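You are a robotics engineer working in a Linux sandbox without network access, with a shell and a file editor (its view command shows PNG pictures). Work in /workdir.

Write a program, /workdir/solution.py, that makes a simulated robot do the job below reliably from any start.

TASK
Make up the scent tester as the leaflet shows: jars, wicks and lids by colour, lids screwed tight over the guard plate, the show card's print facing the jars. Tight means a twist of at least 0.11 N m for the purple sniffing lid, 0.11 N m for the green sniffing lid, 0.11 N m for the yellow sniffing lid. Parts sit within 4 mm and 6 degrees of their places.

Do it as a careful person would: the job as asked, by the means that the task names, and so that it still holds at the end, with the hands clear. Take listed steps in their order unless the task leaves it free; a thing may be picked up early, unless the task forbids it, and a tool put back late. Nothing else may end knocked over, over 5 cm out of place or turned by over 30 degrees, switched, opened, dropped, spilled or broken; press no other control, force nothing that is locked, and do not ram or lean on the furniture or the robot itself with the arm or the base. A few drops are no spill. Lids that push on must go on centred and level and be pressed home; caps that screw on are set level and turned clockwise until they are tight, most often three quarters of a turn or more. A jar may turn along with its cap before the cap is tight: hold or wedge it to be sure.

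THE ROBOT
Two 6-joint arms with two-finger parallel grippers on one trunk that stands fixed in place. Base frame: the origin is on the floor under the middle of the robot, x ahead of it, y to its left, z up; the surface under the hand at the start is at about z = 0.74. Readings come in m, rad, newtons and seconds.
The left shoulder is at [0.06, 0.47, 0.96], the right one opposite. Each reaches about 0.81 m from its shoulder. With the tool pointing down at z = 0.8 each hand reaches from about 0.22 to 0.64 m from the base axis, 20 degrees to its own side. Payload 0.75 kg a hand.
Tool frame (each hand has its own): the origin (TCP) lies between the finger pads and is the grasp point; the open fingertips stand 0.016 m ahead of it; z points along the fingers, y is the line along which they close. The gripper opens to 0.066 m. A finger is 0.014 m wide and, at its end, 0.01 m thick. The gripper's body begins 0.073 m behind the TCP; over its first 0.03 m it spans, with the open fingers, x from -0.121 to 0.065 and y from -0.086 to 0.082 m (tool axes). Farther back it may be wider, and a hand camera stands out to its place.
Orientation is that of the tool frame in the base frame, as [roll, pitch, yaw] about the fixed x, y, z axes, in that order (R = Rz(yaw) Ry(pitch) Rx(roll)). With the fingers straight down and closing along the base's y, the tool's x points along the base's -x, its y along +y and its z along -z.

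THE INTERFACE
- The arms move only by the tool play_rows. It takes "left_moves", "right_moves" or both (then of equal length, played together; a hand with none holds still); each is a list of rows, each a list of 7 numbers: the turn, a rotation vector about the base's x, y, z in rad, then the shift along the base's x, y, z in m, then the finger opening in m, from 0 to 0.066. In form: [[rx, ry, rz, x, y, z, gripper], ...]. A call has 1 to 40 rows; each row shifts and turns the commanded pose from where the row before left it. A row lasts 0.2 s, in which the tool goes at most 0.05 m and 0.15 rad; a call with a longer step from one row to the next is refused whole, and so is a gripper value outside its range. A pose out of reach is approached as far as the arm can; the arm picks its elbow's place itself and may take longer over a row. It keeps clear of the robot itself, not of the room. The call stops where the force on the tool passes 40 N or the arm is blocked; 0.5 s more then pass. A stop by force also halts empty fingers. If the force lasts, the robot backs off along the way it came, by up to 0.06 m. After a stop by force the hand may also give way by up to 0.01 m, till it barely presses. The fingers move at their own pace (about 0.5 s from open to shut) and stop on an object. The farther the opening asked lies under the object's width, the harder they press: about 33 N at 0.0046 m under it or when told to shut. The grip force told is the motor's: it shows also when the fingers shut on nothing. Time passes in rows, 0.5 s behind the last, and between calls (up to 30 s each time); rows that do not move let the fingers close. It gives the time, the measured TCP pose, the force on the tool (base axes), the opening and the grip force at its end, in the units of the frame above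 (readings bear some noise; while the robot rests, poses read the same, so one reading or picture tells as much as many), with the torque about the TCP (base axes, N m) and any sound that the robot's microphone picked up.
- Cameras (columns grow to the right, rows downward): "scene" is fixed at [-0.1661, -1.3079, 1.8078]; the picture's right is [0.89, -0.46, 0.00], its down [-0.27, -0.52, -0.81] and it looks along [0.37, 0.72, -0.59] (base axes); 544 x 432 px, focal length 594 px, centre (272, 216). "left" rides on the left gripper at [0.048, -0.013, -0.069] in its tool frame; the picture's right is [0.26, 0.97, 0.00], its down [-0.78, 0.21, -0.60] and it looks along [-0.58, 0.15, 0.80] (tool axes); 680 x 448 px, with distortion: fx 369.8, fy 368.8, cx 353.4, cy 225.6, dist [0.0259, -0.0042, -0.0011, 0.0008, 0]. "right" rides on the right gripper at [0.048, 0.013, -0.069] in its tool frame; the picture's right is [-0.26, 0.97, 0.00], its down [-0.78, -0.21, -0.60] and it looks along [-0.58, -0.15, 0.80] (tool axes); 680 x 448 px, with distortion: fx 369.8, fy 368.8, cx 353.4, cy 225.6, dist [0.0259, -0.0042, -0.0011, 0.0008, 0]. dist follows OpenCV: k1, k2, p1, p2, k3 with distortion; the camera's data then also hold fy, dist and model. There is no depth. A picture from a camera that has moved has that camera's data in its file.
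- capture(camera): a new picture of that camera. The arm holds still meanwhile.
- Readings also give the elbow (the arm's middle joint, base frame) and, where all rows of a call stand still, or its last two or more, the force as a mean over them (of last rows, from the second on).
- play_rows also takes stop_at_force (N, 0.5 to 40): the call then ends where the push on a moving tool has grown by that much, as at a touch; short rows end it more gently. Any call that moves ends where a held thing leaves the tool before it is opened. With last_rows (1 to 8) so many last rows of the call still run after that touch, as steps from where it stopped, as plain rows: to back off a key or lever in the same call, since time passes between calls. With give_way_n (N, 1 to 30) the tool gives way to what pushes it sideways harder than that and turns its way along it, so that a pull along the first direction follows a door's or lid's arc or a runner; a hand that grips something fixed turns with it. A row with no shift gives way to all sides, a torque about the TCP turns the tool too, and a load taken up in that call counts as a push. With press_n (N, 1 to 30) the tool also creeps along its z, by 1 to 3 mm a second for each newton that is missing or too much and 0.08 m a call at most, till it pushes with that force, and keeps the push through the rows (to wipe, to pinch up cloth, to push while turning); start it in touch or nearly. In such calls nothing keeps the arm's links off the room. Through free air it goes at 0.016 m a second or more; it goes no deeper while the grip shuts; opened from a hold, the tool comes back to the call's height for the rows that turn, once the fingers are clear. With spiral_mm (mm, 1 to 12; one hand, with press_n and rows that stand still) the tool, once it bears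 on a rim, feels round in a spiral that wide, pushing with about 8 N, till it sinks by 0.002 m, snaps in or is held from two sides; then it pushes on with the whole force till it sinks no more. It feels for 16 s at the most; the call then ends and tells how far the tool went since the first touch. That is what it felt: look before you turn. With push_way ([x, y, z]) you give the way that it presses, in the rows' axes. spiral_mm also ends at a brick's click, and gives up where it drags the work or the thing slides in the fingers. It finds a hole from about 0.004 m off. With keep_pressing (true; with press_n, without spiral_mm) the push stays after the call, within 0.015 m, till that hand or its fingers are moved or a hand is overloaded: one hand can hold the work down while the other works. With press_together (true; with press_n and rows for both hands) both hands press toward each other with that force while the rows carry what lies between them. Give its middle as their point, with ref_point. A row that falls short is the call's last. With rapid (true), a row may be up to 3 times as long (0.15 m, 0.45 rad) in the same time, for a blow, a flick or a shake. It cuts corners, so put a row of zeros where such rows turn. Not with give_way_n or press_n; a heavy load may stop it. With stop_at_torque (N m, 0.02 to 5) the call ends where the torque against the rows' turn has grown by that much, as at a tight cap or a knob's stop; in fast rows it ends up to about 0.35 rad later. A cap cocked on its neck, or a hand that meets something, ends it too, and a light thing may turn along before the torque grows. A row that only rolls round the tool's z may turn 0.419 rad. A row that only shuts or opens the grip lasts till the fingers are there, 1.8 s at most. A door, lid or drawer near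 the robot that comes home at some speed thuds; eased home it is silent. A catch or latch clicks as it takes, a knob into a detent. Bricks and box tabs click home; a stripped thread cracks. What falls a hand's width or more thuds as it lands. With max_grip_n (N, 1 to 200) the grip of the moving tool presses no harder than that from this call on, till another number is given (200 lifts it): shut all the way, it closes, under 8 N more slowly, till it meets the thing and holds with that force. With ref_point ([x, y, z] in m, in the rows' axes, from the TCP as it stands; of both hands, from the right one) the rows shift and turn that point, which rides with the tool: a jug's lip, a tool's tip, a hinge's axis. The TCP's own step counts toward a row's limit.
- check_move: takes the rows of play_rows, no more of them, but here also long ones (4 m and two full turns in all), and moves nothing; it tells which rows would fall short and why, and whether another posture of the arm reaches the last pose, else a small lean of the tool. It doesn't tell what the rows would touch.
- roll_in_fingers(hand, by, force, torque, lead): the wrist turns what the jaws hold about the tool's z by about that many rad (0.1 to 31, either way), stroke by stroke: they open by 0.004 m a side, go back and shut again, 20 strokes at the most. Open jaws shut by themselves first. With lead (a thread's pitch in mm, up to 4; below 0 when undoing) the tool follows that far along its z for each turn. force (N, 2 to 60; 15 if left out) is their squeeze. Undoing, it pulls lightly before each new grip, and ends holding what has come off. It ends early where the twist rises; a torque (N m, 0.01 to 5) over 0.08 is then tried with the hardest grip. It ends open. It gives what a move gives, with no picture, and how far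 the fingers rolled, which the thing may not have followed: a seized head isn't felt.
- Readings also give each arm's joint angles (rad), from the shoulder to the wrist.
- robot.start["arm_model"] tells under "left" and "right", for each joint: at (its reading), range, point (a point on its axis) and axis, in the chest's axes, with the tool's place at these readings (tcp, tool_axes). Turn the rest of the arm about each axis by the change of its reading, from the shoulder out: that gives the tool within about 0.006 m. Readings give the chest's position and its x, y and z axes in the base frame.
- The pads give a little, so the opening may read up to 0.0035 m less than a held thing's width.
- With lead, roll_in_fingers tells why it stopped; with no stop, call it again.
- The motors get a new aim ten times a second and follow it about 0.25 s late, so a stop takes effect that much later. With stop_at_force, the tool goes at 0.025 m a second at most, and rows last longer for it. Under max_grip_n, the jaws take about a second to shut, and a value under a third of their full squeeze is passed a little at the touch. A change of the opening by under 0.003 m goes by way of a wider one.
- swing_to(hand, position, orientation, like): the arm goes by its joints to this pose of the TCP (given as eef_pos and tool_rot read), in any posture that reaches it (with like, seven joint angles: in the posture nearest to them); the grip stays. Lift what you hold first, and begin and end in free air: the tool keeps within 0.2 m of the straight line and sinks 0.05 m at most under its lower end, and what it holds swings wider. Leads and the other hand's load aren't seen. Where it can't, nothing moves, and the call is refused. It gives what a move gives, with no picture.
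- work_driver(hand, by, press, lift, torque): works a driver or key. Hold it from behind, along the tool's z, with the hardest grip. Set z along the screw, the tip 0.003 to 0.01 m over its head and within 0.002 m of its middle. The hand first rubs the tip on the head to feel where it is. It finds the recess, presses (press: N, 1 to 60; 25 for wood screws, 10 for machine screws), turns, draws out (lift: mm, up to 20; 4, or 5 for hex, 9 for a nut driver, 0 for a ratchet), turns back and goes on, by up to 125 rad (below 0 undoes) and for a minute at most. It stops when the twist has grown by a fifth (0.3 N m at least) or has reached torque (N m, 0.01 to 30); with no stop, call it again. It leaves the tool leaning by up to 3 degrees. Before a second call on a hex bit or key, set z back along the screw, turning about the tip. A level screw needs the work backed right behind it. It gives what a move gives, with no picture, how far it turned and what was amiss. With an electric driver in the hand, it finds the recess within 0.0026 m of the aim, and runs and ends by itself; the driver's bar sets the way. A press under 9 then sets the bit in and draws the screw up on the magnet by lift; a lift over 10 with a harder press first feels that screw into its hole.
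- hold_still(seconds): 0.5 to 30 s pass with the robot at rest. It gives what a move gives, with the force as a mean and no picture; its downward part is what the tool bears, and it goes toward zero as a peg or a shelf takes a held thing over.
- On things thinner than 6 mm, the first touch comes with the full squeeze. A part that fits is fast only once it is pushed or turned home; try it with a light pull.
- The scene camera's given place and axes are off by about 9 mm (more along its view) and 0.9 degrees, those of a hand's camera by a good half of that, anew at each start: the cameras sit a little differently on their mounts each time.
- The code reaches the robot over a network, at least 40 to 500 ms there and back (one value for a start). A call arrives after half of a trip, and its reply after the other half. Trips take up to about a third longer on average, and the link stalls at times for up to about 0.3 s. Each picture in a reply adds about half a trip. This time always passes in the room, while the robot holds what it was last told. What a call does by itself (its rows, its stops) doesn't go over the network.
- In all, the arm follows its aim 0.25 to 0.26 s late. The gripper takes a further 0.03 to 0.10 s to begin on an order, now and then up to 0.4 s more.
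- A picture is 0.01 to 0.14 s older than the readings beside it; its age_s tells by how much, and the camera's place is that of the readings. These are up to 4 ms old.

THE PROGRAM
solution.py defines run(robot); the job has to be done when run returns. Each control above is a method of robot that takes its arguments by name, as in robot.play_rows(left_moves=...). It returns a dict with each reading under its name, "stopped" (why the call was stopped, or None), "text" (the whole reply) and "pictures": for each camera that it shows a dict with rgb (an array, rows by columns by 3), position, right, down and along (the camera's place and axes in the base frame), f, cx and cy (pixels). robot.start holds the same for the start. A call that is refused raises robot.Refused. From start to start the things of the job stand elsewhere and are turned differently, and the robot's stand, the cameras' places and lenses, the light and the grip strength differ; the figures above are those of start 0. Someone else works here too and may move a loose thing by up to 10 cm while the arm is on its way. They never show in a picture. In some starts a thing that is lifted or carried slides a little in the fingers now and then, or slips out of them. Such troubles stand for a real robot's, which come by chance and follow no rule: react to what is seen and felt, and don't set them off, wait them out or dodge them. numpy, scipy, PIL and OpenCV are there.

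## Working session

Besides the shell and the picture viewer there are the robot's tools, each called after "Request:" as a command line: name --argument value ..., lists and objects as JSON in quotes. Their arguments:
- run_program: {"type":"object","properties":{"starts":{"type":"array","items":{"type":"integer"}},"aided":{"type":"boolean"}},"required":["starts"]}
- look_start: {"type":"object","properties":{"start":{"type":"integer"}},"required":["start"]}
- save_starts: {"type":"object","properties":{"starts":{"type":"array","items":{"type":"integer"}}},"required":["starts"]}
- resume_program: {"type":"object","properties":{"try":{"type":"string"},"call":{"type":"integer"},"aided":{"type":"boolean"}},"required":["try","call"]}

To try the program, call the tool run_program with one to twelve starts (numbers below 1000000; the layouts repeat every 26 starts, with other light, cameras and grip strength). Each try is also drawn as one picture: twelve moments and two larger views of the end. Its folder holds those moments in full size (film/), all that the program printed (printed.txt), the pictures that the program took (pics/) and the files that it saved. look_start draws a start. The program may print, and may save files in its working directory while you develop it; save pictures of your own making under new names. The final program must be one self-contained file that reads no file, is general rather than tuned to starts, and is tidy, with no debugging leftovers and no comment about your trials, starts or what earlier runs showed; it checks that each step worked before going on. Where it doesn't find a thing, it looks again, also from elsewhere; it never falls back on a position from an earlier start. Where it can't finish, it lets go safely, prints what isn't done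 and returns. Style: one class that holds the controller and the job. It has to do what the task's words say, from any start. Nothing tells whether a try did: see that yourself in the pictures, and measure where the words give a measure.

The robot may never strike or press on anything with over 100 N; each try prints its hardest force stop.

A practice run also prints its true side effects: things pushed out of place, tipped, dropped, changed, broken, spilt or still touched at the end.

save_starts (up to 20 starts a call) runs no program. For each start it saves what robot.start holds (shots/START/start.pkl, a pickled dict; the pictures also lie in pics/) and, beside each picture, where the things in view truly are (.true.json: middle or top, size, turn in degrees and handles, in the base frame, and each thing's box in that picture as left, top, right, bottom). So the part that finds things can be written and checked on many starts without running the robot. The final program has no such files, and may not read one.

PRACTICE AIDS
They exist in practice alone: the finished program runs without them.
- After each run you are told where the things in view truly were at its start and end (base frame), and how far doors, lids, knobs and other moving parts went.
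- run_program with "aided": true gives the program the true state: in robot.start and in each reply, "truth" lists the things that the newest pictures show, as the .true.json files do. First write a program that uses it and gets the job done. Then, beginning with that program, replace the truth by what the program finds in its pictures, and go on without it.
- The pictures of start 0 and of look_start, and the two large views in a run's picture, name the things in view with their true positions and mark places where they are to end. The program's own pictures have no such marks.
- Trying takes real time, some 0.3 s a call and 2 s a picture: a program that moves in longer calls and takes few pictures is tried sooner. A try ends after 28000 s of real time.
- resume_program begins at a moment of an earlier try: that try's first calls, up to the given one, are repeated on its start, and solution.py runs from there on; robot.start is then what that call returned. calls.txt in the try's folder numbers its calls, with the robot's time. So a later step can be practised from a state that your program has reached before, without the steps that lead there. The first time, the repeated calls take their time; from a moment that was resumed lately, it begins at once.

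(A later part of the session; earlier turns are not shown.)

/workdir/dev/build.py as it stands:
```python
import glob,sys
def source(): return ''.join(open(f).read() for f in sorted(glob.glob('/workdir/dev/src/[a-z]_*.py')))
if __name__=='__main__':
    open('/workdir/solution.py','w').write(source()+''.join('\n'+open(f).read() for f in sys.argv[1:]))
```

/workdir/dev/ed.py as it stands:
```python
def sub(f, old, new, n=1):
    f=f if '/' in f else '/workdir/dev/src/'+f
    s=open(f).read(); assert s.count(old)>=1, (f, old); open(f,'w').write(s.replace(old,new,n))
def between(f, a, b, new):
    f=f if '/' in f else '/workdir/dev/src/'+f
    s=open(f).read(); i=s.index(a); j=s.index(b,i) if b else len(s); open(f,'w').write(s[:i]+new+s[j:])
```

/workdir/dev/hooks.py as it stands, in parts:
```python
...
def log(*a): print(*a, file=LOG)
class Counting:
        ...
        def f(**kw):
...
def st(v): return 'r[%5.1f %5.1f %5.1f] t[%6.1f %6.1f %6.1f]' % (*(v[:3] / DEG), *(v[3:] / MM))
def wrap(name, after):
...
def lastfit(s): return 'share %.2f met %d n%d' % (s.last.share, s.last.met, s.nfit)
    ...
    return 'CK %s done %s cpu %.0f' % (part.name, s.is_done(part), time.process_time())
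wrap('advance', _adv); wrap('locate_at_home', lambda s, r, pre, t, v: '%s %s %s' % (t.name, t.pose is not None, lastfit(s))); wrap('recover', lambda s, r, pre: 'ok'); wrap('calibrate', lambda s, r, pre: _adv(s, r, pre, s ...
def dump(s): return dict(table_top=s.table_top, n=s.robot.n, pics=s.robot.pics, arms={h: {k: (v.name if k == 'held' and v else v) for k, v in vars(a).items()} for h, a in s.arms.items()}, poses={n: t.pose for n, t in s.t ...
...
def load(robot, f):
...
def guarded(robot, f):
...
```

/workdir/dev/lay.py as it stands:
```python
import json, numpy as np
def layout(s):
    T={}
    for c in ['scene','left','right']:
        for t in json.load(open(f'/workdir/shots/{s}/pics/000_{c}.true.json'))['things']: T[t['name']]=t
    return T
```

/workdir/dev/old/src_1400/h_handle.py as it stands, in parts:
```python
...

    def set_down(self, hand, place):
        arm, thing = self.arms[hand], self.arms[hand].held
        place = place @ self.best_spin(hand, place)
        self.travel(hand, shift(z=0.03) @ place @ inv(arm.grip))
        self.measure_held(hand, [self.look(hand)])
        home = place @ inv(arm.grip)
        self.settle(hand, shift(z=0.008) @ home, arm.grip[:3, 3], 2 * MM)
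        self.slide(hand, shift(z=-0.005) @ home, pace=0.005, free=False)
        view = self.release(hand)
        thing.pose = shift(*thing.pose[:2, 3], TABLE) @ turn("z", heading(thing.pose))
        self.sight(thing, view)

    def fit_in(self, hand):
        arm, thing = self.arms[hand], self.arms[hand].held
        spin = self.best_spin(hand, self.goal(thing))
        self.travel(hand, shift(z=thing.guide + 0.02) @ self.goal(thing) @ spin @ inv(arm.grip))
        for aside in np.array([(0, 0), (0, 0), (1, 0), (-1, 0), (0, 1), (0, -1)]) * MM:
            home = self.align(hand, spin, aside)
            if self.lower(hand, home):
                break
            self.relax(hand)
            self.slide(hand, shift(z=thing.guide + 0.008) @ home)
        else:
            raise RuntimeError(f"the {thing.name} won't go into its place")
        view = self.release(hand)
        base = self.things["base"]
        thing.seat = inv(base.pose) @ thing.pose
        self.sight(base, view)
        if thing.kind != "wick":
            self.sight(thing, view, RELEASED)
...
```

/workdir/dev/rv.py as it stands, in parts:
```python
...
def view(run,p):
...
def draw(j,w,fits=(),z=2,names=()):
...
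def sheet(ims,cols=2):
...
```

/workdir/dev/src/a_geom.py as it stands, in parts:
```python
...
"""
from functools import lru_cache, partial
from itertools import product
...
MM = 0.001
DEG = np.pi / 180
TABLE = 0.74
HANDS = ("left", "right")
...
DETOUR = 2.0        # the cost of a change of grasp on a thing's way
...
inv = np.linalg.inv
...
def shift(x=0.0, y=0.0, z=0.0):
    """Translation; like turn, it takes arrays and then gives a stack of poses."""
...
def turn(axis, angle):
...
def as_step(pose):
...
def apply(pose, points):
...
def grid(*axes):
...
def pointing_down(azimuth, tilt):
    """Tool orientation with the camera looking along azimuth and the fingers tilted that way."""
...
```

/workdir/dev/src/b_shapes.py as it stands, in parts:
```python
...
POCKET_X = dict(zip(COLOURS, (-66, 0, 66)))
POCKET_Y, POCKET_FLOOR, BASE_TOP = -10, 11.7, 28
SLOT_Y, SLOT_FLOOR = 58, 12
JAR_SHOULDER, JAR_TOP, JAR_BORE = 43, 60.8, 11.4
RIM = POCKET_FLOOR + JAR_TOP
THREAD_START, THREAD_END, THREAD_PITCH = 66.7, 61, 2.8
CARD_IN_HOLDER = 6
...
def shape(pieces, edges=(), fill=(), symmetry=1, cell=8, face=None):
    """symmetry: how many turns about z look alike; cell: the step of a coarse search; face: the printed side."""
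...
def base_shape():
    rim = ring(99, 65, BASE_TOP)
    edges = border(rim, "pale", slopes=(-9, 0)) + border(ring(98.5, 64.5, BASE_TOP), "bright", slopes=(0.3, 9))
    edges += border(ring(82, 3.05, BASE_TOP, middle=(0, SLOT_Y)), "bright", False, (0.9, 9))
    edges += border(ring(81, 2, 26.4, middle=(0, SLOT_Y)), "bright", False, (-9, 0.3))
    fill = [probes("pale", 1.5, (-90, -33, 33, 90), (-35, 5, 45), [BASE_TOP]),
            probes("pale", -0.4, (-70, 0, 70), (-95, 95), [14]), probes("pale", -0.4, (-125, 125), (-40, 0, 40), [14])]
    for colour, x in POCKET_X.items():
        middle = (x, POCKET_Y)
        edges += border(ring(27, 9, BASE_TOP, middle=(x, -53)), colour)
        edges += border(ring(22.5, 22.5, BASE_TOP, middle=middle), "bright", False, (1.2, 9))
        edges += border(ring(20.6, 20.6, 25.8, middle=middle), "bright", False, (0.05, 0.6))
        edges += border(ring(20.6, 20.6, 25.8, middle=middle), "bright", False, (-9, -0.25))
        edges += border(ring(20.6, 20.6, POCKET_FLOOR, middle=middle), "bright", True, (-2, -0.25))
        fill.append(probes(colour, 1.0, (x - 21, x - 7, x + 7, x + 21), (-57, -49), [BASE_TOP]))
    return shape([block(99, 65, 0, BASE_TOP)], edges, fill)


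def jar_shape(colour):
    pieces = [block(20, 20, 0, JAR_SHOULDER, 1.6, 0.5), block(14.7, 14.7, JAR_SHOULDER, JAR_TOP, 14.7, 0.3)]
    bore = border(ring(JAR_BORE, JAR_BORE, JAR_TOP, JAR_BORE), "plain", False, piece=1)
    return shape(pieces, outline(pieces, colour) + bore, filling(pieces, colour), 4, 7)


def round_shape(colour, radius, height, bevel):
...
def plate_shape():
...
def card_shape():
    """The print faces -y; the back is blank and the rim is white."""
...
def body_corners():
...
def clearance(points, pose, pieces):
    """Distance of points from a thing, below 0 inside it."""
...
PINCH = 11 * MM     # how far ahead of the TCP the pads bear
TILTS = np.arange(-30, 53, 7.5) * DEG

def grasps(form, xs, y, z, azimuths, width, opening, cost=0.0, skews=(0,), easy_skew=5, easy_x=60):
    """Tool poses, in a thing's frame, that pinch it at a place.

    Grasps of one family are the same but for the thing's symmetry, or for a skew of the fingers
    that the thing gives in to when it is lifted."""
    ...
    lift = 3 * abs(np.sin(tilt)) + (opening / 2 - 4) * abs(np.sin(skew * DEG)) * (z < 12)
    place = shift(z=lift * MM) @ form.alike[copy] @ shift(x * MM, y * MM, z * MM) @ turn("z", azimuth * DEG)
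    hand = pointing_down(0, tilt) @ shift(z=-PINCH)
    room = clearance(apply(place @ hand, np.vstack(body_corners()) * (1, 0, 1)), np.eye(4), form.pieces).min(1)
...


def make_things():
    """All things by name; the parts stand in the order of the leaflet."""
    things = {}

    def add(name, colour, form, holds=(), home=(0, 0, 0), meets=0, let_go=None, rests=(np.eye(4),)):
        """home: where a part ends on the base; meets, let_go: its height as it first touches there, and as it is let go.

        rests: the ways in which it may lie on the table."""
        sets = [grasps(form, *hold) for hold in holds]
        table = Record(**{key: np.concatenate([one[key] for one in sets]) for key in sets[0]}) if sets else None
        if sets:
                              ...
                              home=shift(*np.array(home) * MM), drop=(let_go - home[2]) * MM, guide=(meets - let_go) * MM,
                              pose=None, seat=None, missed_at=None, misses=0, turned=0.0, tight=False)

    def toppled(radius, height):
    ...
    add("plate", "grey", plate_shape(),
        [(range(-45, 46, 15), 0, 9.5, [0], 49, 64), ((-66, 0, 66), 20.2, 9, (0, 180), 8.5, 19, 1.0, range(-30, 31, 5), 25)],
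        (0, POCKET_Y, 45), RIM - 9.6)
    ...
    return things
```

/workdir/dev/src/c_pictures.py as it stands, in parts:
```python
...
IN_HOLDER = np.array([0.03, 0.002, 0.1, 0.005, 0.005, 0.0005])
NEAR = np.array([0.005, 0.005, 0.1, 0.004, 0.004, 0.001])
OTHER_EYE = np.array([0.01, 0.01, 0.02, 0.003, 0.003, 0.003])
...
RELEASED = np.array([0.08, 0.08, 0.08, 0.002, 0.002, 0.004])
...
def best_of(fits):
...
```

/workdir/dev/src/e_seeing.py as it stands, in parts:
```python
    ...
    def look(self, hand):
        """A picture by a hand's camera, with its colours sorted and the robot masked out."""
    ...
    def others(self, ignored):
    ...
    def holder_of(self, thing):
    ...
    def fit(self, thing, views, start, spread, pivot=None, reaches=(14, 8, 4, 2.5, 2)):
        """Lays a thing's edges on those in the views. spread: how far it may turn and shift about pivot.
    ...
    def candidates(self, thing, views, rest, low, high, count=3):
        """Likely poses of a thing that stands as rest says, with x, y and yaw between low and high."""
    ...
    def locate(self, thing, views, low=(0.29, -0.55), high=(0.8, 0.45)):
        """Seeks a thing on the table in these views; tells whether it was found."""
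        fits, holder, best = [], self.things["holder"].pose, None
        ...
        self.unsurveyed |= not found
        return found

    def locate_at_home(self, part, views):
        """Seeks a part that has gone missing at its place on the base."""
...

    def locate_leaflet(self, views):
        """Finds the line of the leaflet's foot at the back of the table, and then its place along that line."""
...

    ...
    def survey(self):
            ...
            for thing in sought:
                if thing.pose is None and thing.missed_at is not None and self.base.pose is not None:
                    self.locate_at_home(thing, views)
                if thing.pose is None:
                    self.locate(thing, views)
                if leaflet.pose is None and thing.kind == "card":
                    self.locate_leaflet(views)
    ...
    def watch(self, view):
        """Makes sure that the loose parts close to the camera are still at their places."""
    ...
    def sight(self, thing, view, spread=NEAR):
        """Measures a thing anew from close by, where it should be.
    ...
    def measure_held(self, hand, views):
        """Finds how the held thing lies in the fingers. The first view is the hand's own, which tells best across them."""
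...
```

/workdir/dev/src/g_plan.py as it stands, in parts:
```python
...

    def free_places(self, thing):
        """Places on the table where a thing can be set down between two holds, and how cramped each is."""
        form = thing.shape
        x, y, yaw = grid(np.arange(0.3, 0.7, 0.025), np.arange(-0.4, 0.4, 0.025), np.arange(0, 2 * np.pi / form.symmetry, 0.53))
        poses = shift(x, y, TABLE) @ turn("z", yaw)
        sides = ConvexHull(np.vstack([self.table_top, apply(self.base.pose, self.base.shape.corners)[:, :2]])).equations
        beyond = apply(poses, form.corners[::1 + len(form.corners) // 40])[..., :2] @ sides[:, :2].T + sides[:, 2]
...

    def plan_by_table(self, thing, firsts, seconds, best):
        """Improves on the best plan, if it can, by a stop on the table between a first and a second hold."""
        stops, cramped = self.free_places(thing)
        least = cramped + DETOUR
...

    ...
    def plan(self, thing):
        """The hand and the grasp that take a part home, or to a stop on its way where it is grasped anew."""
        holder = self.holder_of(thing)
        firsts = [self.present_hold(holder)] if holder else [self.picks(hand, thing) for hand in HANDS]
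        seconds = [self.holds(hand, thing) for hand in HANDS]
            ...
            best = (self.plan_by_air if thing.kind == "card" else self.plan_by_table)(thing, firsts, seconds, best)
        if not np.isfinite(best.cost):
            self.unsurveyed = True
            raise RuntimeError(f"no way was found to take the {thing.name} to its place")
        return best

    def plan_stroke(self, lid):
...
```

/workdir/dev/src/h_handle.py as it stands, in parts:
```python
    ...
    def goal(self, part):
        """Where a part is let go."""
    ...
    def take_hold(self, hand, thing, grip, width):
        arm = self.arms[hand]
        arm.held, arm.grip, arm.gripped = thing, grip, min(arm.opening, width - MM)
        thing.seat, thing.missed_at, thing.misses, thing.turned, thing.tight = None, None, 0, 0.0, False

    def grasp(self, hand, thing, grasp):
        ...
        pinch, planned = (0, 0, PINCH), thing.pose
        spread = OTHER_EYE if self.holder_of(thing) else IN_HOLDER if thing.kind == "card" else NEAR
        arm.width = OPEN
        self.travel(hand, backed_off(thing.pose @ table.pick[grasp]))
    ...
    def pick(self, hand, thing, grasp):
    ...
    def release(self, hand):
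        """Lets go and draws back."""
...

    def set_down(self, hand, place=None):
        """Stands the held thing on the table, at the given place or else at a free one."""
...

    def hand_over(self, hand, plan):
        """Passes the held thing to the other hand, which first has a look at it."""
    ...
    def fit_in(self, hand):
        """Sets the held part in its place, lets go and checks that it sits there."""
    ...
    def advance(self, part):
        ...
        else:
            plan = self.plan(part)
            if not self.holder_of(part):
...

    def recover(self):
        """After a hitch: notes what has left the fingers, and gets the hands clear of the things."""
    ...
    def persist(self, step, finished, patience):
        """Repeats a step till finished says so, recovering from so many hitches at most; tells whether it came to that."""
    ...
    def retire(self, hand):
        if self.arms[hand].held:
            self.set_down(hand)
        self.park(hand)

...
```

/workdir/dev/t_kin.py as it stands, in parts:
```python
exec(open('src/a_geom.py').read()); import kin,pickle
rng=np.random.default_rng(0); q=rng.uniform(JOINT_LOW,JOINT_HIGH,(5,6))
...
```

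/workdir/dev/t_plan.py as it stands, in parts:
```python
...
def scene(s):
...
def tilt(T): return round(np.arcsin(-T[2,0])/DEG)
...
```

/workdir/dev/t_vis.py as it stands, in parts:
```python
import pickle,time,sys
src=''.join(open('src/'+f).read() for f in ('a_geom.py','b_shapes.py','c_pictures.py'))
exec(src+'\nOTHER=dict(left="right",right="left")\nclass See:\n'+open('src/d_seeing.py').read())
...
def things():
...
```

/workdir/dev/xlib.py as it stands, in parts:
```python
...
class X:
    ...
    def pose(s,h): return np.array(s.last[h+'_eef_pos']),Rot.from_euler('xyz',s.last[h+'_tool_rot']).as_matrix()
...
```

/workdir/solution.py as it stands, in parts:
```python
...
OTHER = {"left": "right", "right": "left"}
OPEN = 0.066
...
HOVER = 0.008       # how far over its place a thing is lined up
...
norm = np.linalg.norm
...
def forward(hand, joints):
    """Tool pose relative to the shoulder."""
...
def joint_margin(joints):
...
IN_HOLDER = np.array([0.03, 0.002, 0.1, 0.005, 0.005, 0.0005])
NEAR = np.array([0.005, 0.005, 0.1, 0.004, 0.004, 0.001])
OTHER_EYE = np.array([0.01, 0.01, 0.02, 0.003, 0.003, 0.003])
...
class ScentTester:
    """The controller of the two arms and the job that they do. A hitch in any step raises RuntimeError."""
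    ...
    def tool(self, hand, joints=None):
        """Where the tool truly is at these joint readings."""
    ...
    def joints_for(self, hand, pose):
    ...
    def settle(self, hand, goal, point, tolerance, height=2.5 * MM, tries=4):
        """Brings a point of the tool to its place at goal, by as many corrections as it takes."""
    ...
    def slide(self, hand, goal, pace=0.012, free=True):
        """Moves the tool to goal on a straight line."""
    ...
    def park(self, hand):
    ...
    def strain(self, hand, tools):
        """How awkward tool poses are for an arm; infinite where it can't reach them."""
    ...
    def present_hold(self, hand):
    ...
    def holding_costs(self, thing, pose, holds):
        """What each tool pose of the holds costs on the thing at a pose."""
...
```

```bash
cd /workdir/dev; cp -r src src_025; python3 - <<'E'
from ed import *
sub('b_shapes.py','''shift(x * MM, y * MM, z * MM) @ turn("z", azimuth * DEG)
    hand = pointing_down(0, tilt) @ shift(z=-PINCH)''','''shift(x * MM, y * MM, z * MM)
    hand = pointing_down(azimuth * DEG, tilt) @ shift(z=-PINCH)''')
sub('b_shapes.py','range(-30, 31, 5), 25)','range(-30, 1, 5), 25)')
E
cat > t_pl2.py <<'E'
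from t_plan import *
for s in (range(26) if len(sys.argv)<2 else map(int,sys.argv[1:])):
    j=scene(s)
    for th in j.parts[:6]: th.pose=j.base.pose@th.home
    th=j.things['plate']; txt=''
    for k in range(3):
        try: p=j.plan(th)
        except RuntimeError: txt+='FAIL'; break
        G=th.grasps; sk=as_step(G.pick[p.grasp]@inv(G.held[p.grasp]))[0]/DEG; c=(G.held[p.grasp]@shift(z=PINCH))[:3,3]/MM
        txt+='%s t%d x%d y%d skew*side %d (%.1f)'%(p.hand[0].upper(),tilt(G.held[p.grasp]),c[0],c[1],sk*np.sign(c[1]),p.cost)
        if p.stop is None: break
        txt+=' > '; th.pose=p.stop
    print(s,txt,flush=True)
E
python3 t_pl2.py $(seq 0 12) > /tmp/a.txt & python3 t_pl2.py $(seq 13 25) > /tmp/b.txt; wait; cat /tmp/a.txt /tmp/b.txt
```

```text
0 R t7 x0 y-20 skew*side -20 (5.8) > R t7 x-15 y0 skew*side 0 (0.7)
1 L t30 x-45 y0 skew*side 0 (2.8)
2 L t15 x66 y20 skew*side -20 (7.1) > L t7 x-15 y0 skew*side 0 (0.7)
3 R t7 x66 y-20 skew*side -20 (6.8) > R t0 x0 y0 skew*side 0 (0.6)
4 L t23 x-66 y-20 skew*side -9 (7.6) > L t15 x-30 y0 skew*side 0 (1.5)
5 R t15 x66 y-20 skew*side -20 (10.8) > R t30 x-30 y0 skew*side 0 (3.3)
6 L t15 x-66 y-20 skew*side -20 (7.2) > R t7 x0 y0 skew*side 0 (0.7)
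7 L t7 x-66 y-20 skew*side -20 (6.8) > L t15 x15 y0 skew*side 0 (0.9)
8 R t15 x-66 y20 skew*side -14 (11.5) > L t15 x30 y0 skew*side 0 (1.5)
9 L t30 x66 y20 skew*side -14 (9.2) > R t23 x-15 y0 skew*side 0 (1.6)
10 L t15 x66 y20 skew*side -20 (8.5) > L t23 x30 y0 skew*side 0 (2.0)
11 R t23 x30 y0 skew*side 0 (5.0)
12 L t30 x-66 y-20 skew*side -4 (10.0) > R t7 x-15 y0 skew*side 0 (0.9)
13 R t15 x66 y-20 skew*side -20 (7.9) > R t7 x-15 y0 skew*side 0 (1.0)
14 R t7 x66 y-20 skew*side -14 (6.6) > R t7 x0 y0 skew*side 0 (0.7)
15 L t23 x45 y0 skew*side 0 (2.3)
16 R t15 x66 y-20 skew*side -9 (8.1) > L t15 x45 y0 skew*side 0 (2.0)
17 L t-30 x-66 y-20 skew*side -14 (9.7) > R t30 x-30 y0 skew*side 0 (2.3)
18 R t15 x66 y-20 skew*side -9 (7.6) > R t7 x0 y0 skew*side 0 (0.8)
19 R t-15 x0 y-20 skew*side -20 (6.4) > R t0 x0 y0 skew*side 0 (0.7)
20 R t-15 x0 y20 skew*side -20 (5.6) > R t0 x0 y0 skew*side 0 (0.6)
21 R t7 x66 y-20 skew*side -20 (8.0) > L t15 x15 y0 skew*side 0 (1.1)
22 R t-30 x66 y-20 skew*side -9 (9.7) > R t7 x-15 y0 skew*side 0 (1.0)
23 R t38 x0 y20 skew*side -20 (10.5) > R t23 x-45 y0 skew*side 0 (2.9)
24 R t15 x0 y-20 skew*side -4 (5.6) > R t7 x0 y0 skew*side 0 (0.7)
25 R t38 x0 y0 skew*side 0 (4.1)
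```

```bash
cd /workdir/runs; grep -E "^!!.*(isn't where|has moved)" 02*/log.txt 019*/log.txt | cut -c1-130 | head -40; cd /workdir/dev; cat > t_pl3.py <<'E'
from t_plan import *
import glob
C=[pickle.load(open(sorted(glob.glob(d+'/ck_*.pkl'))[1],'rb'))['arms'] for d in sorted(glob.glob('/workdir/runs/025_*'))]
for s in map(int,sys.argv[1:]):
    out=[]
    for c in C[:8]:
        j=scene(s)
        for h in HANDS:
            for k in ('mount','offsets','root'): setattr(j.arms[h],k,c[h][k])
        for th in j.parts[:6]: th.pose=j.base.pose@th.home
        try: out.append('%.1f'%j.plan(j.things['plate']).cost)
        except RuntimeError: out.append('FAIL')
    print(s,*out,flush=True)
E
python3 t_pl3.py 5 8 9 12 > /tmp/a.txt & python3 t_pl3.py 17 22 23 10 > /tmp/b.txt; wait; cat /tmp/a.txt /tmp/b.txt
```

```text
020_start0/log.txt:!! 57 sight the purple jar isn't where it was
020_start2/log.txt:!! 319 sight the green lid isn't where it was
020_start5/log.txt:!! 74 sight the purple jar isn't where it was
021_start21/log.txt:!! 80 sight the green jar isn't where it was
021_start21/log.txt:!! 525 sight the card isn't where it was
021_start21/log.txt:!! 531 sight the card isn't where it was
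021_start21/log.txt:!! 555 sight the card isn't where it was
021_start21/log.txt:!! 561 sight the card isn't where it was
021_start21/log.txt:!! 585 sight the card isn't where it was
021_start21/log.txt:!! 606 advance the card has moved
021_start22/log.txt:!! 517 sight the base isn't where it was
021_start4/log.txt:!! 191 sight the plate isn't where it was
021_start5/log.txt:!! 322 sight the base isn't where it was
021_start5/log.txt:!! 346 sight the base isn't where it was
021_start5/log.txt:!! 370 sight the base isn't where it was
021_start5/log.txt:!! 394 sight the base isn't where it was
021_start5/log.txt:!! 418 sight the base isn't where it was
021_start5/log.txt:!! 442 sight the base isn't where it was
021_start5/log.txt:!! 466 sight the base isn't where it was
021_start5/log.txt:!! 490 sight the base isn't where it was
021_start5/log.txt:!! 514 sight the base isn't where it was
021_start5/log.txt:!! 538 sight the base isn't where it was
024_start21/log.txt:!! 362 sight the green lid isn't where it was
024_start22/log.txt:!! 57 sight the purple jar isn't where it was
024_start22/log.txt:!! 557 sight the base isn't where it was
024_start4/log.txt:!! 764 sight the card isn't where it was
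024_start4/log.txt:!! 842 sight the card isn't where it was
024_start5/log.txt:!! 57 sight the purple jar isn't where it was
024_start5/log.txt:!! 341 sight the base isn't where it was
024_start5/log.txt:!! 365 sight the base isn't where it was
024_start5/log.txt:!! 389 sight the base isn't where it was
024_start5/log.txt:!! 413 sight the base isn't where it was
024_start5/log.txt:!! 437 sight the base isn't where it was
024_start5/log.txt:!! 461 sight the base isn't where it was
024_start5/log.txt:!! 485 sight the base isn't where it was
024_start5/log.txt:!! 509 sight the base isn't where it was
024_start5/log.txt:!! 533 sight the base isn't where it was
024_start5/log.txt:!! 557 sight the base isn't where it was
025_start13/log.txt:!! 57 p25 sight the purple jar isn't where it was [purple jar 0.04/114][purple jar 0.39/95]
025_start6/log.txt:!! 57 p25 sight the purple jar isn't where it was [purple jar 0.02/114][purple jar 0.98/115]
5 10.7 10.8 11.1 10.8 10.2 10.9 10.4 11.1
8 11.2 11.4 12.2 11.4 10.4 11.9 10.6 12.2
9 9.2 9.1 9.2 9.2 8.9 9.2 9.0 9.3
12 10.1 9.9 10.0 10.0 9.5 10.2 9.7 10.6
17 9.7 9.6 9.7 9.7 9.2 9.8 9.5 9.8
22 9.7 9.7 9.8 9.7 9.4 9.8 9.6 9.8
23 10.5 10.5 10.6 10.5 10.2 10.5 10.3 10.6
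10 8.6 8.5 8.6 8.5 8.2 8.7 8.3 8.8
```

```bash
cd /workdir/dev; cat > t_top.py <<'E'
from t_plan import *
name=sys.argv[1]; rng=np.random.default_rng(int(sys.argv[2])); N=int(sys.argv[3]); ok=0
for k in range(N):
    s=int(rng.integers(26)); j=scene(s); th=j.things[name]
    for t in j.parts[:j.parts.index(th)]: t.pose=j.base.pose@t.home
    while True:
        u=rng.random(); xy=th.pose[:2,3]*u+(j.base.pose@th.home)[:2,3]*(1-u)+rng.normal(0,.03,2)
        P=shift(*xy,TABLE)@turn('z',rng.random()*6.28)@th.rests[1]
        pts=apply(P,th.shape.edges.point)
        if min(clearance(pts,o.pose,o.shape.pieces).min() for o in j.others(th))>0 and xy[0]>.33: break
    th.pose=P; txt=''; t0=time.time()
    for n in range(4):
        try: p=j.plan(th)
        except RuntimeError: txt+='FAIL'; break
        txt+='%s t%d w%d (%.1f)'%(p.hand[0].upper(),tilt(th.grasps.held[p.grasp]),th.grasps.width[p.grasp]/MM,p.cost)
        if p.stop is None: ok+=1; break
        txt+=' >%s '%('' if p.stop[2,2]>.9 else 'lying'); th.pose=p.stop
    print(s,xy.round(2),'%4d'%(np.arctan2(P[1,2],P[0,2])/DEG),'room %.0f'%(min(clearance(pts,o.pose,o.shape.pieces).min() for o in j.others(th))/MM),txt,'%.0fs'%(time.time()-t0),flush=True)
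print(ok,N)
E
python3 t_top.py 'green jar' 1 30 > /tmp/a.txt & python3 t_top.py 'green wick' 2 20 > /tmp/b.txt; wait; cat /tmp/a.txt /tmp/b.txt
```

```text
12 [  0.38   0.11]   48 room 27 L t52 w29 (11.1) 0s
13 [  0.36   0.08]   57 room 11 FAIL 0s
8 [  0.46   0.08] -169 room 11 L t45 w29 (7.4) 0s
25 [  0.40   0.06]    2 room 17 FAIL 0s
21 [  0.35   0.05]   77 room 44 L t45 w40 (5.1) 0s
16 [  0.38   0.08]  -83 room 33 FAIL 0s
23 [  0.47   0.14]   59 room 19 L t52 w29 (8.9) 0s
5 [  0.45   0.07] -132 room 35 R t52 w40 (5.3) 0s
2 [  0.44   0.24]  135 room 15 FAIL 0s
21 [  0.33   0.06]   27 room 51 FAIL 0s
2 [  0.42   0.28]  -55 room 38 FAIL 0s
12 [  0.38   0.08]  137 room 2 L t52 w29 (6.9) 0s
8 [  0.44   0.09]    0 room 28 FAIL 0s
9 [  0.37   0.01]    9 room 4 FAIL 0s
3 [  0.37   0.04]   80 room 16 L t52 w29 (10.3) > R t7 w40 (1.5) 4s
11 [  0.41   0.07] -142 room 2 FAIL 0s
7 [  0.38   0.10]  -78 room 2 FAIL 0s
22 [  0.40  -0.05] -165 room 1 FAIL 0s
13 [  0.34   0.07]  -17 room 25 FAIL 0s
20 [  0.49   0.06]  -55 room 11 FAIL 0s
9 [  0.38   0.02]    8 room 10 FAIL 0s
24 [  0.45   0.05]  177 room 28 R t45 w40 (5.1) 0s
9 [  0.37   0.05] -120 room 37 R t52 w29 (7.2) 0s
13 [  0.36   0.16]   13 room 38 FAIL 0s
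14 [  0.45   0.04]   59 room 26 FAIL 0s
2 [  0.39   0.28]  112 room 42 FAIL 0s
15 [  0.40   0.23]  -13 room 33 FAIL 0s
9 [  0.37   0.05]  164 room 28 R t45 w40 (5.7) 0s
9 [  0.40   0.04]  111 room 15 FAIL 0s
23 [  0.46   0.10]  -96 room 12 FAIL 0s
10 30
21 [  0.59   0.16]   98 room 52 FAIL 0s
6 [  0.54   0.12]  155 room 15 FAIL 0s
17 [  0.53   0.06] -114 room 20 FAIL 0s
17 [  0.50   0.07] -176 room 36 L t52 w19 (5.6) 0s
18 [  0.45   0.16]  169 room 54 FAIL 0s
23 [  0.54   0.06]   72 room 20 FAIL 0s
11 [  0.64   0.08]  146 room 20 FAIL 0s
22 [  0.68   0.08]  179 room 53 FAIL 0s
2 [  0.49   0.17]   36 room 9 FAIL 0s
18 [  0.48   0.19] -146 room 57 L t52 w19 (4.8) 0s
2 [  0.48   0.16]   65 room 4 L t52 w19 (4.8) 0s
19 [  0.53   0.10]  -60 room 57 FAIL 0s
9 [  0.42   0.04] -178 room 36 L t52 w19 (4.9) 0s
2 [  0.59   0.27] -137 room 107 FAIL 0s
4 [  0.47   0.29] -160 room 1 FAIL 0s
13 [  0.48   0.12]   75 room 11 FAIL 0s
19 [  0.69   0.11]  164 room 4 L t52 w19 (6.5) 0s
11 [  0.62   0.03] -162 room 4 FAIL 0s
14 [  0.54  -0.01] -110 room 27 FAIL 0s
7 [  0.53   0.16]  140 room 49 FAIL 0s
5 20
```

```bash
cd /workdir/dev; python3 - <<'E'
from ed import *
sub('a_geom.py','from functools','from contextlib import suppress\nfrom functools')
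between('b_shapes.py','def grasps(form','def make_things','''def grasps(form, z, width, opening, xs=(0,), y=0, azimuths=(0,), cost=0.0, skews=(0,), easy_skew=5, easy_x=60, lying=False):
    """Tool poses, in a thing's frame, that pinch it at a place from above, as it stands or as it lies on its side.

    Grasps of one family are the same but for the thing's symmetry, or for a skew of the fingers
    that the thing gives in to when it is lifted."""
    copy, x, azimuth, tilt, skew = grid(range(form.symmetry), xs, azimuths, TILTS, skews)
    lift = 3 * abs(np.sin(tilt)) + (opening / 2 - 4) * abs(np.sin(skew * DEG)) * (z < 12)
    place = form.alike[copy] @ shift(x * MM, y * MM, z * MM) @ turn("y", -np.pi / 2 * lying) @ shift(z=lift * MM)
    hand = pointing_down(azimuth * DEG, tilt) @ shift(z=-PINCH)
    room = clearance(apply(place @ hand, np.vstack(body_corners()) * (1, 0, 1)), np.eye(4), form.pieces).min(1)
    return dict(pick=place @ turn("x", skew * DEG) @ hand, held=place @ hand,
                family=np.c_[x, 0 * x + y, 0 * x + z, azimuth, tilt], square=skew == 0,
                cost=np.where(room > 3 * MM, cost + (tilt / 0.55) ** 2 + (x / easy_x) ** 2 + (skew / easy_skew) ** 2, np.inf),
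                width=np.full(len(x), width * MM), opening=np.full(len(x), opening * MM))


''')
sub('b_shapes.py','grasps(form, *hold)','grasps(form, **hold)')
sub('b_shapes.py','pose=None, seat=None, missed_at','pose=None, seat=None, origin=None, missed_at')
between('b_shapes.py','''    for colour, x in POCKET_X.items():
        add(colour + " jar"''',None,'''    for colour, x in POCKET_X.items():
        holds = [dict(z=29, width=40, opening=54), dict(z=52, width=29.4, opening=46, azimuths=range(0, 90, 15), cost=2.5),
                 dict(z=27, width=40, opening=54, azimuths=(0, 180), cost=3.0, lying=True)]
        add(colour + " jar", colour, jar_shape(colour), holds, (x, POCKET_Y, POCKET_FLOOR), BASE_TOP, rests=toppled(20, JAR_TOP))
    for colour, x in POCKET_X.items():
        holds = [dict(z=37, width=19, opening=36), dict(z=24, width=19, opening=32, azimuths=(0, 180), cost=3.0, lying=True)]
        add(colour + " wick", colour, round_shape(colour, 9.5, 42.4, 1), holds, (x, POCKET_Y, 27.2), RIM, RIM - 27, toppled(9.5, 42.4))
    holds = [dict(z=9.5, width=49, opening=64, xs=range(-45, 46, 15)),
             dict(z=9, width=8.5, opening=19, xs=(-66, 0, 66), y=20.2, azimuths=(0, 180), cost=1.0, skews=range(-30, 1, 5), easy_skew=25)]
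    add("plate", "grey", plate_shape(), holds, (0, POCKET_Y, 45), RIM - 9.6)
    for colour, x in POCKET_X.items():
        holds = [dict(z=9.5, width=39, opening=54)]
        add(colour + " lid", colour, round_shape(colour, 19.3, 15.8, 0.3), holds, (x, POCKET_Y, THREAD_END), RIM + 1, THREAD_START)
    holds = [dict(z=91, width=3, opening=24, xs=range(-66, 67, 11), azimuths=(0, 180), skews=range(-12, 13, 3), easy_x=28)]
    add("card", "teal", card_shape(), holds, (0, SLOT_Y, SLOT_FLOOR), BASE_TOP, rests=[shift(z=CARD_IN_HOLDER * MM)])
    return things
''')
# planning
sub('g_plan.py','''    def free_places(self, thing):
        """Places on the table where a thing can be set down between two holds, and how cramped each is."""
        form = thing.shape
        x, y, yaw = grid(np.arange(0.3, 0.7, 0.025), np.arange(-0.4, 0.4, 0.025), np.arange(0, 2 * np.pi / form.symmetry, 0.53))
        poses = shift(x, y, TABLE) @ turn("z", yaw)
''','''    def free_places(self, thing, lying=False):
        """Places on the table where a thing can be set down between two holds, and how cramped each is."""
        form, step = thing.shape, 0.04 if lying else 0.025
        yaws = np.arange(0, 2 * np.pi / (1 if lying else form.symmetry), 0.53)
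        x, y, yaw = grid(np.arange(0.3, 0.7, step), np.arange(-0.4, 0.4, step), yaws)
        poses = shift(x, y, TABLE) @ turn("z", yaw) @ (thing.rests[1] if lying else np.eye(4))
''')
sub('g_plan.py','''    def plan_by_table(self, thing, firsts, seconds, best):''','''    def plan_by_table(self, thing, firsts, seconds, best, lying=False):''')
sub('g_plan.py','''stops, cramped = self.free_places(thing)''','''stops, cramped = self.free_places(thing, lying)''')
sub('g_plan.py','''        if not np.isfinite(best.cost):
            self.unsurveyed = True
            raise RuntimeError(f"no way was found to take the {thing.name} to its place")
        return best
''','''        if np.isinf(best.cost) and len(thing.rests) > 1:
            best = self.plan_by_table(thing, firsts, seconds, best, lying=True)
        return best
''')
sub('g_plan.py','''or to a stop on its way where it is grasped anew."""''','''or to a stop on its way where it is grasped anew.

        A toppled part may first have to be laid down another way round. With no way at all, the cost is infinite."""''')
sub('/workdir/dev/t_top.py',"""        try: p=j.plan(th)
        except RuntimeError: txt+='FAIL'; break
""","""        p=j.plan(th)
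        if np.isinf(p.cost): txt+='FAIL'; break
""")
sub('/workdir/dev/t_plan.py',"""            try: p=j.plan(th)
            except RuntimeError: txt+='FAIL'; break
""","""            p=j.plan(th)
            if np.isinf(p.cost): txt+='FAIL'; break
""")
sub('/workdir/dev/t_top.py',"txt+='%s t%d w%d (%.1f)'%(p.hand[0].upper(),tilt(th.grasps.held[p.grasp]),","txt+='%s t%d/%d w%d (%.1f)'%(p.hand[0].upper(),tilt(th.pose@th.grasps.pick[p.grasp]),np.arccos(-th.grasps.held[p.grasp][2,2])/DEG,")
E
python3 t_top.py 'green jar' 1 30 > /tmp/a.txt & python3 t_top.py 'green wick' 2 20 > /tmp/b.txt; wait; cat /tmp/a.txt /tmp/b.txt
```

```text
12 [  0.38   0.11]   48 room 27 L t-22/67 w40 (7.6) 0s
13 [  0.36   0.08]   57 room 11 L t-22/67 w40 (10.1) 5s
8 [  0.46   0.08] -169 room 11 L t-45/45 w29 (7.4) 0s
25 [  0.40   0.06]    2 room 17 L t7/97 w40 (10.1) >lying R t-45/45 w40 (4.2) 18s
21 [  0.35   0.05]   77 room 44 L t-45/45 w40 (5.1) 0s
16 [  0.38   0.08]  -83 room 33 R t38/52 w40 (7.8) 3s
23 [  0.47   0.14]   59 room 19 L t-36/52 w29 (8.9) 0s
5 [  0.45   0.07] -132 room 35 R t-38/52 w40 (5.3) 0s
2 [  0.44   0.24]  135 room 15 L t-22/67 w40 (8.4) 6s
21 [  0.33   0.06]   27 room 51 L t-22/67 w40 (8.7) 4s
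2 [  0.42   0.28]  -55 room 38 L t-22/67 w40 (7.2) 0s
12 [  0.38   0.08]  137 room 2 L t-36/52 w29 (6.9) 0s
8 [  0.44   0.09]    0 room 28 L t0/90 w40 (10.3) >lying R t-45/45 w40 (4.5) 10s
9 [  0.37   0.01]    9 room 4 R t0/90 w40 (9.4) >lying R t-45/45 w40 (3.6) 14s
3 [  0.37   0.04]   80 room 16 L t-30/60 w40 (8.8) > R t7/7 w40 (1.5) 4s
11 [  0.41   0.07] -142 room 2 FAIL 3s
7 [  0.38   0.10]  -78 room 2 L t-30/60 w40 (9.7) > L t15/15 w40 (1.7) 6s
22 [  0.40  -0.05] -165 room 1 FAIL 4s
13 [  0.34   0.07]  -17 room 25 L t-22/67 w40 (9.9) 6s
20 [  0.49   0.06]  -55 room 11 L t7/97 w40 (11.7) >lying L t-45/45 w29 (5.7) 12s
9 [  0.38   0.02]    8 room 10 R t23/112 w40 (13.1) >lying R t-45/45 w40 (3.6) 6s
24 [  0.45   0.05]  177 room 28 R t-45/45 w40 (5.1) 0s
9 [  0.37   0.05] -120 room 37 R t-36/52 w29 (7.2) 2s
13 [  0.36   0.16]   13 room 38 L t-22/67 w40 (7.5) 0s
14 [  0.45   0.04]   59 room 26 L t-30/60 w40 (11.5) > R t0/0 w40 (1.1) 4s
2 [  0.39   0.28]  112 room 42 L t38/52 w40 (9.5) 8s
15 [  0.40   0.23]  -13 room 33 L t-22/67 w40 (7.1) 3s
9 [  0.37   0.05]  164 room 28 R t-45/45 w40 (5.7) 0s
9 [  0.40   0.04]  111 room 15 L t45/45 w40 (10.8) > R t7/7 w40 (1.5) 5s
23 [  0.46   0.10]  -96 room 12 L t-7/82 w40 (10.1) >lying L t-45/45 w40 (4.2) 20s
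28 30
21 [  0.59   0.16]   98 room 52 L t38/52 w19 (8.2) 0s
6 [  0.54   0.12]  155 room 15 FAIL 6s
17 [  0.53   0.06] -114 room 20 FAIL 6s
17 [  0.50   0.07] -176 room 36 L t-38/52 w19 (5.6) 0s
18 [  0.45   0.16]  169 room 54 L t38/52 w19 (10.8) 8s
23 [  0.54   0.06]   72 room 20 FAIL 7s
11 [  0.64   0.08]  146 room 20 L t38/52 w19 (8.4) 0s
22 [  0.68   0.08]  179 room 53 FAIL 5s
2 [  0.49   0.17]   36 room 9 L t-30/60 w19 (9.1) 0s
18 [  0.48   0.19] -146 room 57 L t-38/52 w19 (4.8) 0s
2 [  0.48   0.16]   65 room 4 L t-38/52 w19 (4.8) 0s
19 [  0.53   0.10]  -60 room 57 L t15/105 w19 (10.8) >lying L t-38/52 w19 (4.7) 16s
9 [  0.42   0.04] -178 room 36 L t-38/52 w19 (4.9) 1s
2 [  0.59   0.27] -137 room 107 L t-30/60 w19 (8.0) 4s
4 [  0.47   0.29] -160 room 1 FAIL 6s
13 [  0.48   0.12]   75 room 11 L t-30/60 w19 (7.7) 0s
19 [  0.69   0.11]  164 room 4 L t-38/52 w19 (6.5) 0s
11 [  0.62   0.03] -162 room 4 FAIL 5s
14 [  0.54  -0.01] -110 room 27 FAIL 6s
7 [  0.53   0.16]  140 room 49 L t-30/60 w19 (9.5) 7s
13 20
```

```bash
cd /workdir/dev; python3 - <<'E'
from ed import *
sub('g_plan.py','''        if np.isinf(best.cost) and len(thing.rests) > 1:
''','''        if np.isinf(best.cost) and len(thing.rests) > 1:
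            for holds in seconds:
                holds.cost = np.where(holds.tools[:, 0, 2, 2] < -0.55, np.minimum(holds.cost, 4 * DETOUR), holds.cost)
''')
# seeing
sub('c_pictures.py','NEAR = np','ANYHOW = np.array([0.3, 0.3, 0.3, 0.01, 0.01, 0.01])\nNEAR = np')
between('e_seeing.py','    def locate_at_home','    def locate_leaflet','''    def locate_fallen(self, part, views):
        """Seeks a part that has gone missing at any height and slant: it may have come down on the base or on other parts."""
        home = self.goal(part) if part.kind == "lid" else self.base.pose @ part.home
        fits, middle = [self.fit(part, views, home, RELEASED)], self.base.pose[:2, 3]
        for height, (number, rest) in product((0.005, 0.025, 0.05, 0.07), enumerate(part.rests)):
            yaw = 2 * np.pi / (1 if number else part.shape.symmetry)
            reach = 0.35 if height < 0.01 else 0.14
            for pose in self.candidates(part, views, shift(z=height) @ rest, (*middle - reach, 0), (*middle + reach, yaw), 2):
                fits.append(self.fit(part, views, pose, ANYHOW))
        best = self.fit(part, views, best_of(fits).pose, ANYHOW)
        if best.share > 0.55 and best.met > 40:
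            part.pose, part.seat = best.pose, inv(self.base.pose) @ best.pose

''')
sub('e_seeing.py','''                if thing.pose is None and thing.missed_at is not None and self.base.pose is not None:
                    self.locate_at_home(thing, views)
                if thing.pose is None:
                    self.locate(thing, views)
''','''                if thing.pose is None and self.locate(thing, views) < 0.7 and thing.missed_at is not None:
                    if thing is not self.base and self.base.pose is not None:
                        self.locate_fallen(thing, views)
''')
sub('e_seeing.py','''tells whether it was found."""''','''gives the share of its edges that was met."""''')
sub('e_seeing.py','''        return found

''','''        return best.share if found else 0.0

''')
sub('hooks.py'.join(['/workdir/dev/','']),"wrap('locate_at_home'","wrap('locate_fallen'")
E
cat > t11.py <<'E'
from rv import *
R='025_start11'
j=view(R,41)[0]; V=[view(R,p)[1] for p in range(34,42)]
t=j.things['green jar']; t0=time.time(); print(j.locate(t,V),time.time()-t0); j.locate_fallen(t,V); print(time.time()-t0)
print(st(as_step(t.seat)),st(as_step(t.pose))); f=j.fit(t,V,t.pose,ANYHOW); print(f.share,f.met)
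sheet([draw(j,w,[(t,f)],1) for w in (V[0],V[2],V[4],V[6])])
E
python3 t11.py
```

```text
0.0 3.5844874382019043
15.566494464874268
r[ 10.5  19.9 102.8] t[ -13.4  -13.9   27.5] r[ 17.6   9.0  33.1] t[ 432.1  -42.1  767.0]
0.8848920863309353 369
```

View /tmp/o.png

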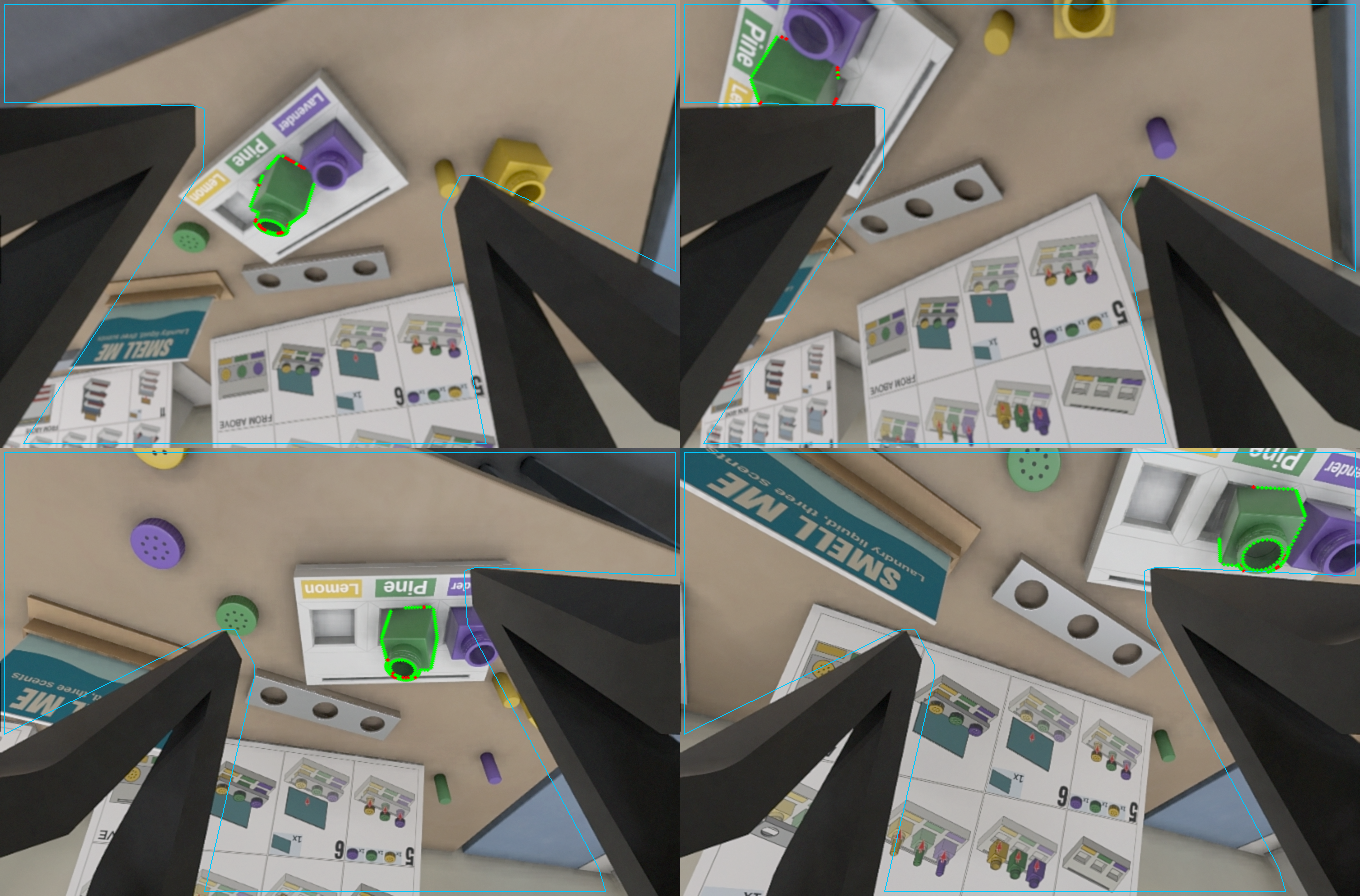

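```bash
cd /workdir/dev; python3 - <<'E'
from ed import *
sub('e_seeing.py','def locate_fallen(self, part, views):','def locate_fallen(self, part, views, least):')
sub('e_seeing.py','if best.share > 0.55 and best.met > 40:','if best.share > max(least, 0.55) and best.met > 40:')
sub('e_seeing.py','''                if thing.pose is None and self.locate(thing, views) < 0.7 and thing.missed_at is not None:
                    if thing is not self.base and self.base.pose is not None:
                        self.locate_fallen(thing, views)
''','''                share = self.locate(thing, views) if thing.pose is None else 1.0
                if share < 0.7 and thing.missed_at is not None and thing.grasps and self.base.pose is not None:
                    self.locate_fallen(thing, views, share)
''')
sub('/workdir/dev/hooks.py',"lambda s, r, pre, t, v: '%s %s %s' % (t.name, t.pose is not None, lastfit(s))","lambda s, r, pre, t, *v: '%s %s %s' % (t.name, t.seat is not None and st(as_step(t.seat)), lastfit(s))")
sub('h_handle.py','''        arm = self.arms[hand]
        arm.held, arm.grip, arm.gripped''','''        arm = self.arms[hand]
        if not self.holder_of(thing):
            thing.origin = thing.pose
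        arm.held, arm.grip, arm.gripped''')
sub('h_handle.py','''        spread = OTHER_EYE if self.holder_of(thing) else IN_HOLDER if thing.kind == "card" else NEAR
''','''        spread = (OTHER_EYE if self.holder_of(thing) else RELEASED if thing.seat is not None
                  else IN_HOLDER if thing.kind == "card" else NEAR)
''')
between('h_handle.py','    def set_down(','    def hand_over','''    def set_down(self, hand, place):
        """Lets the held thing go at a place; where the hand can't do so, at a free one, or else where it came from."""
        arm, thing, hold = self.arms[hand], self.arms[hand].held, self.present_hold(hand)
        places, cramped = self.free_places(thing)
        order = np.argsort(cramped + self.strain(hand, places[:, None] @ hold.tools[0]).min(1))
        for place in [place, *places[order[:40]]]:
            costs = self.holding_costs(thing, place, hold)[0]
            if np.isfinite(costs.min()):
                place = place @ thing.shape.alike[costs.argmin()]
                break
        else:
            place = thing.origin
            if joint_margin(self.joints_for(hand, place @ inv(arm.grip))) < -0.06:
                raise RuntimeError(f"there is no room to set the {thing.name} down")
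        self.park(OTHER[hand])
        self.travel(hand, shift(z=0.03) @ place @ inv(arm.grip))
        view = self.look(hand)
        self.watch(view)
        with suppress(RuntimeError):
            self.measure_held(hand, [view])
        home = place @ inv(arm.grip)
        self.settle(hand, shift(z=1.5 * HOVER) @ home, arm.grip[:3, 3], 2 * MM)
        self.slide(hand, shift(z=-0.003) @ home, pace=0.005, free=False)
        rested = shift(*thing.pose[:2, 3] - place[:2, 3]) @ place
        self.release(hand)
        thing.pose = rested
        self.sight(thing, self.look(hand))

''')
between('h_handle.py','''            plan = self.plan(part)''','    def recover','''            self.carry(part)

    def carry(self, part):
        """Takes the next step of a part's way to its place."""
        plan, holder = self.plan(part), self.holder_of(part)
        if np.isinf(plan.cost):
            self.unsurveyed = True
            if holder:
                self.set_down(holder, part.origin)
            raise RuntimeError(f"no way was found to take the {part.name} to its place")
        if not holder:
            self.pick(plan.hand, part, plan.grasp)
        elif plan.stop is None:
            self.fit_in(holder)
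        elif plan.taker is None:
            self.set_down(holder, plan.stop)
        else:
            self.hand_over(holder, plan)

''')
sub('h_handle.py','''            self.set_down(hand)
''','''            self.set_down(hand, self.arms[hand].held.origin)
''')
E
cat > drop.py <<'E'
DROPPED = {}
_play1 = ScentTester.play
def make_drop(names, seed, stop_after):
    def travel(s, hand, goal):
        a = s.arms[hand]
        s.dropping = bool(a.held and DROPPED.get(a.held.name, 0) < names.get(a.held.name, 0) and norm(goal[:2, 3] - s.tool(hand)[:2, 3]) > 0.05)
        _travel1(s, hand, goal)
    def play(s, hand, aims, rest=2, **options):
        a = s.arms[hand]
        if getattr(s, 'dropping', 0) and len(aims) > 3:
            s.dropping = False; DROPPED[a.held.name] = DROPPED.get(a.held.name, 0) + 1
            rng = np.random.default_rng(int(1e6 * abs(aims[0][0])) + seed); P = forward(hand, np.array(aims))[:, :3, 3]
            way = np.r_[0, np.cumsum(norm(np.diff(P[:, :2], axis=0), axis=1))]; k = int(np.searchsorted(way, rng.uniform(.1, 1) * way[-1]))
            real = s.robot.play_rows; w = min(a.opening + 0.006, OPEN); log('DROP', a.held.name, k, len(aims), (s.tool(hand, aims[min(k, len(aims) - 1)]) @ a.grip)[:3, 3] / MM)
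            def rows(**kw):
                R = kw[hand + '_moves'] = [list(r) for r in kw[hand + '_moves']] + [[0.] * 7] * 4; R[:] = [list(r) for r in R][:40]
                for r in R[k:k + 3]: r[6] = w
                del s.robot.play_rows; return real(**kw)
            s.robot.play_rows = rows
        _play1(s, hand, aims, rest, **options)
    _travel1 = ScentTester.travel; ScentTester.travel, ScentTester.play = travel, play
def run(robot):
    robot = Counting(robot); s = ScentTester(robot)
    make_drop({'purple jar': 1, 'green jar': 1, 'yellow jar': 1, 'purple wick': 1, 'yellow wick': 1, 'plate': 1}, 0, None)
    s.parts_all = s.parts
    def go():
        ready = s.persist(s.calibrate, lambda: s.calibrated, 3)
        for part in s.parts[:7]:
            ready = s.persist(partial(s.advance, part), partial(s.is_done, part), 6); print(part.name, ready)
            if not ready: break
    guarded(robot, go)
E
cat build.py; python3 build.py hooks.py drop.py; python3 -m pyflakes /workdir/solution.py 2>&1 | head
```

```text
import glob,sys
def source(): return ''.join(open(f).read() for f in sorted(glob.glob('/workdir/dev/src/[a-z]_*.py')))
if __name__=='__main__':
    open('/workdir/solution.py','w').write(source()+''.join('\n'+open(f).read() for f in sys.argv[1:]))
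python3.13: No module named pyflakes
```

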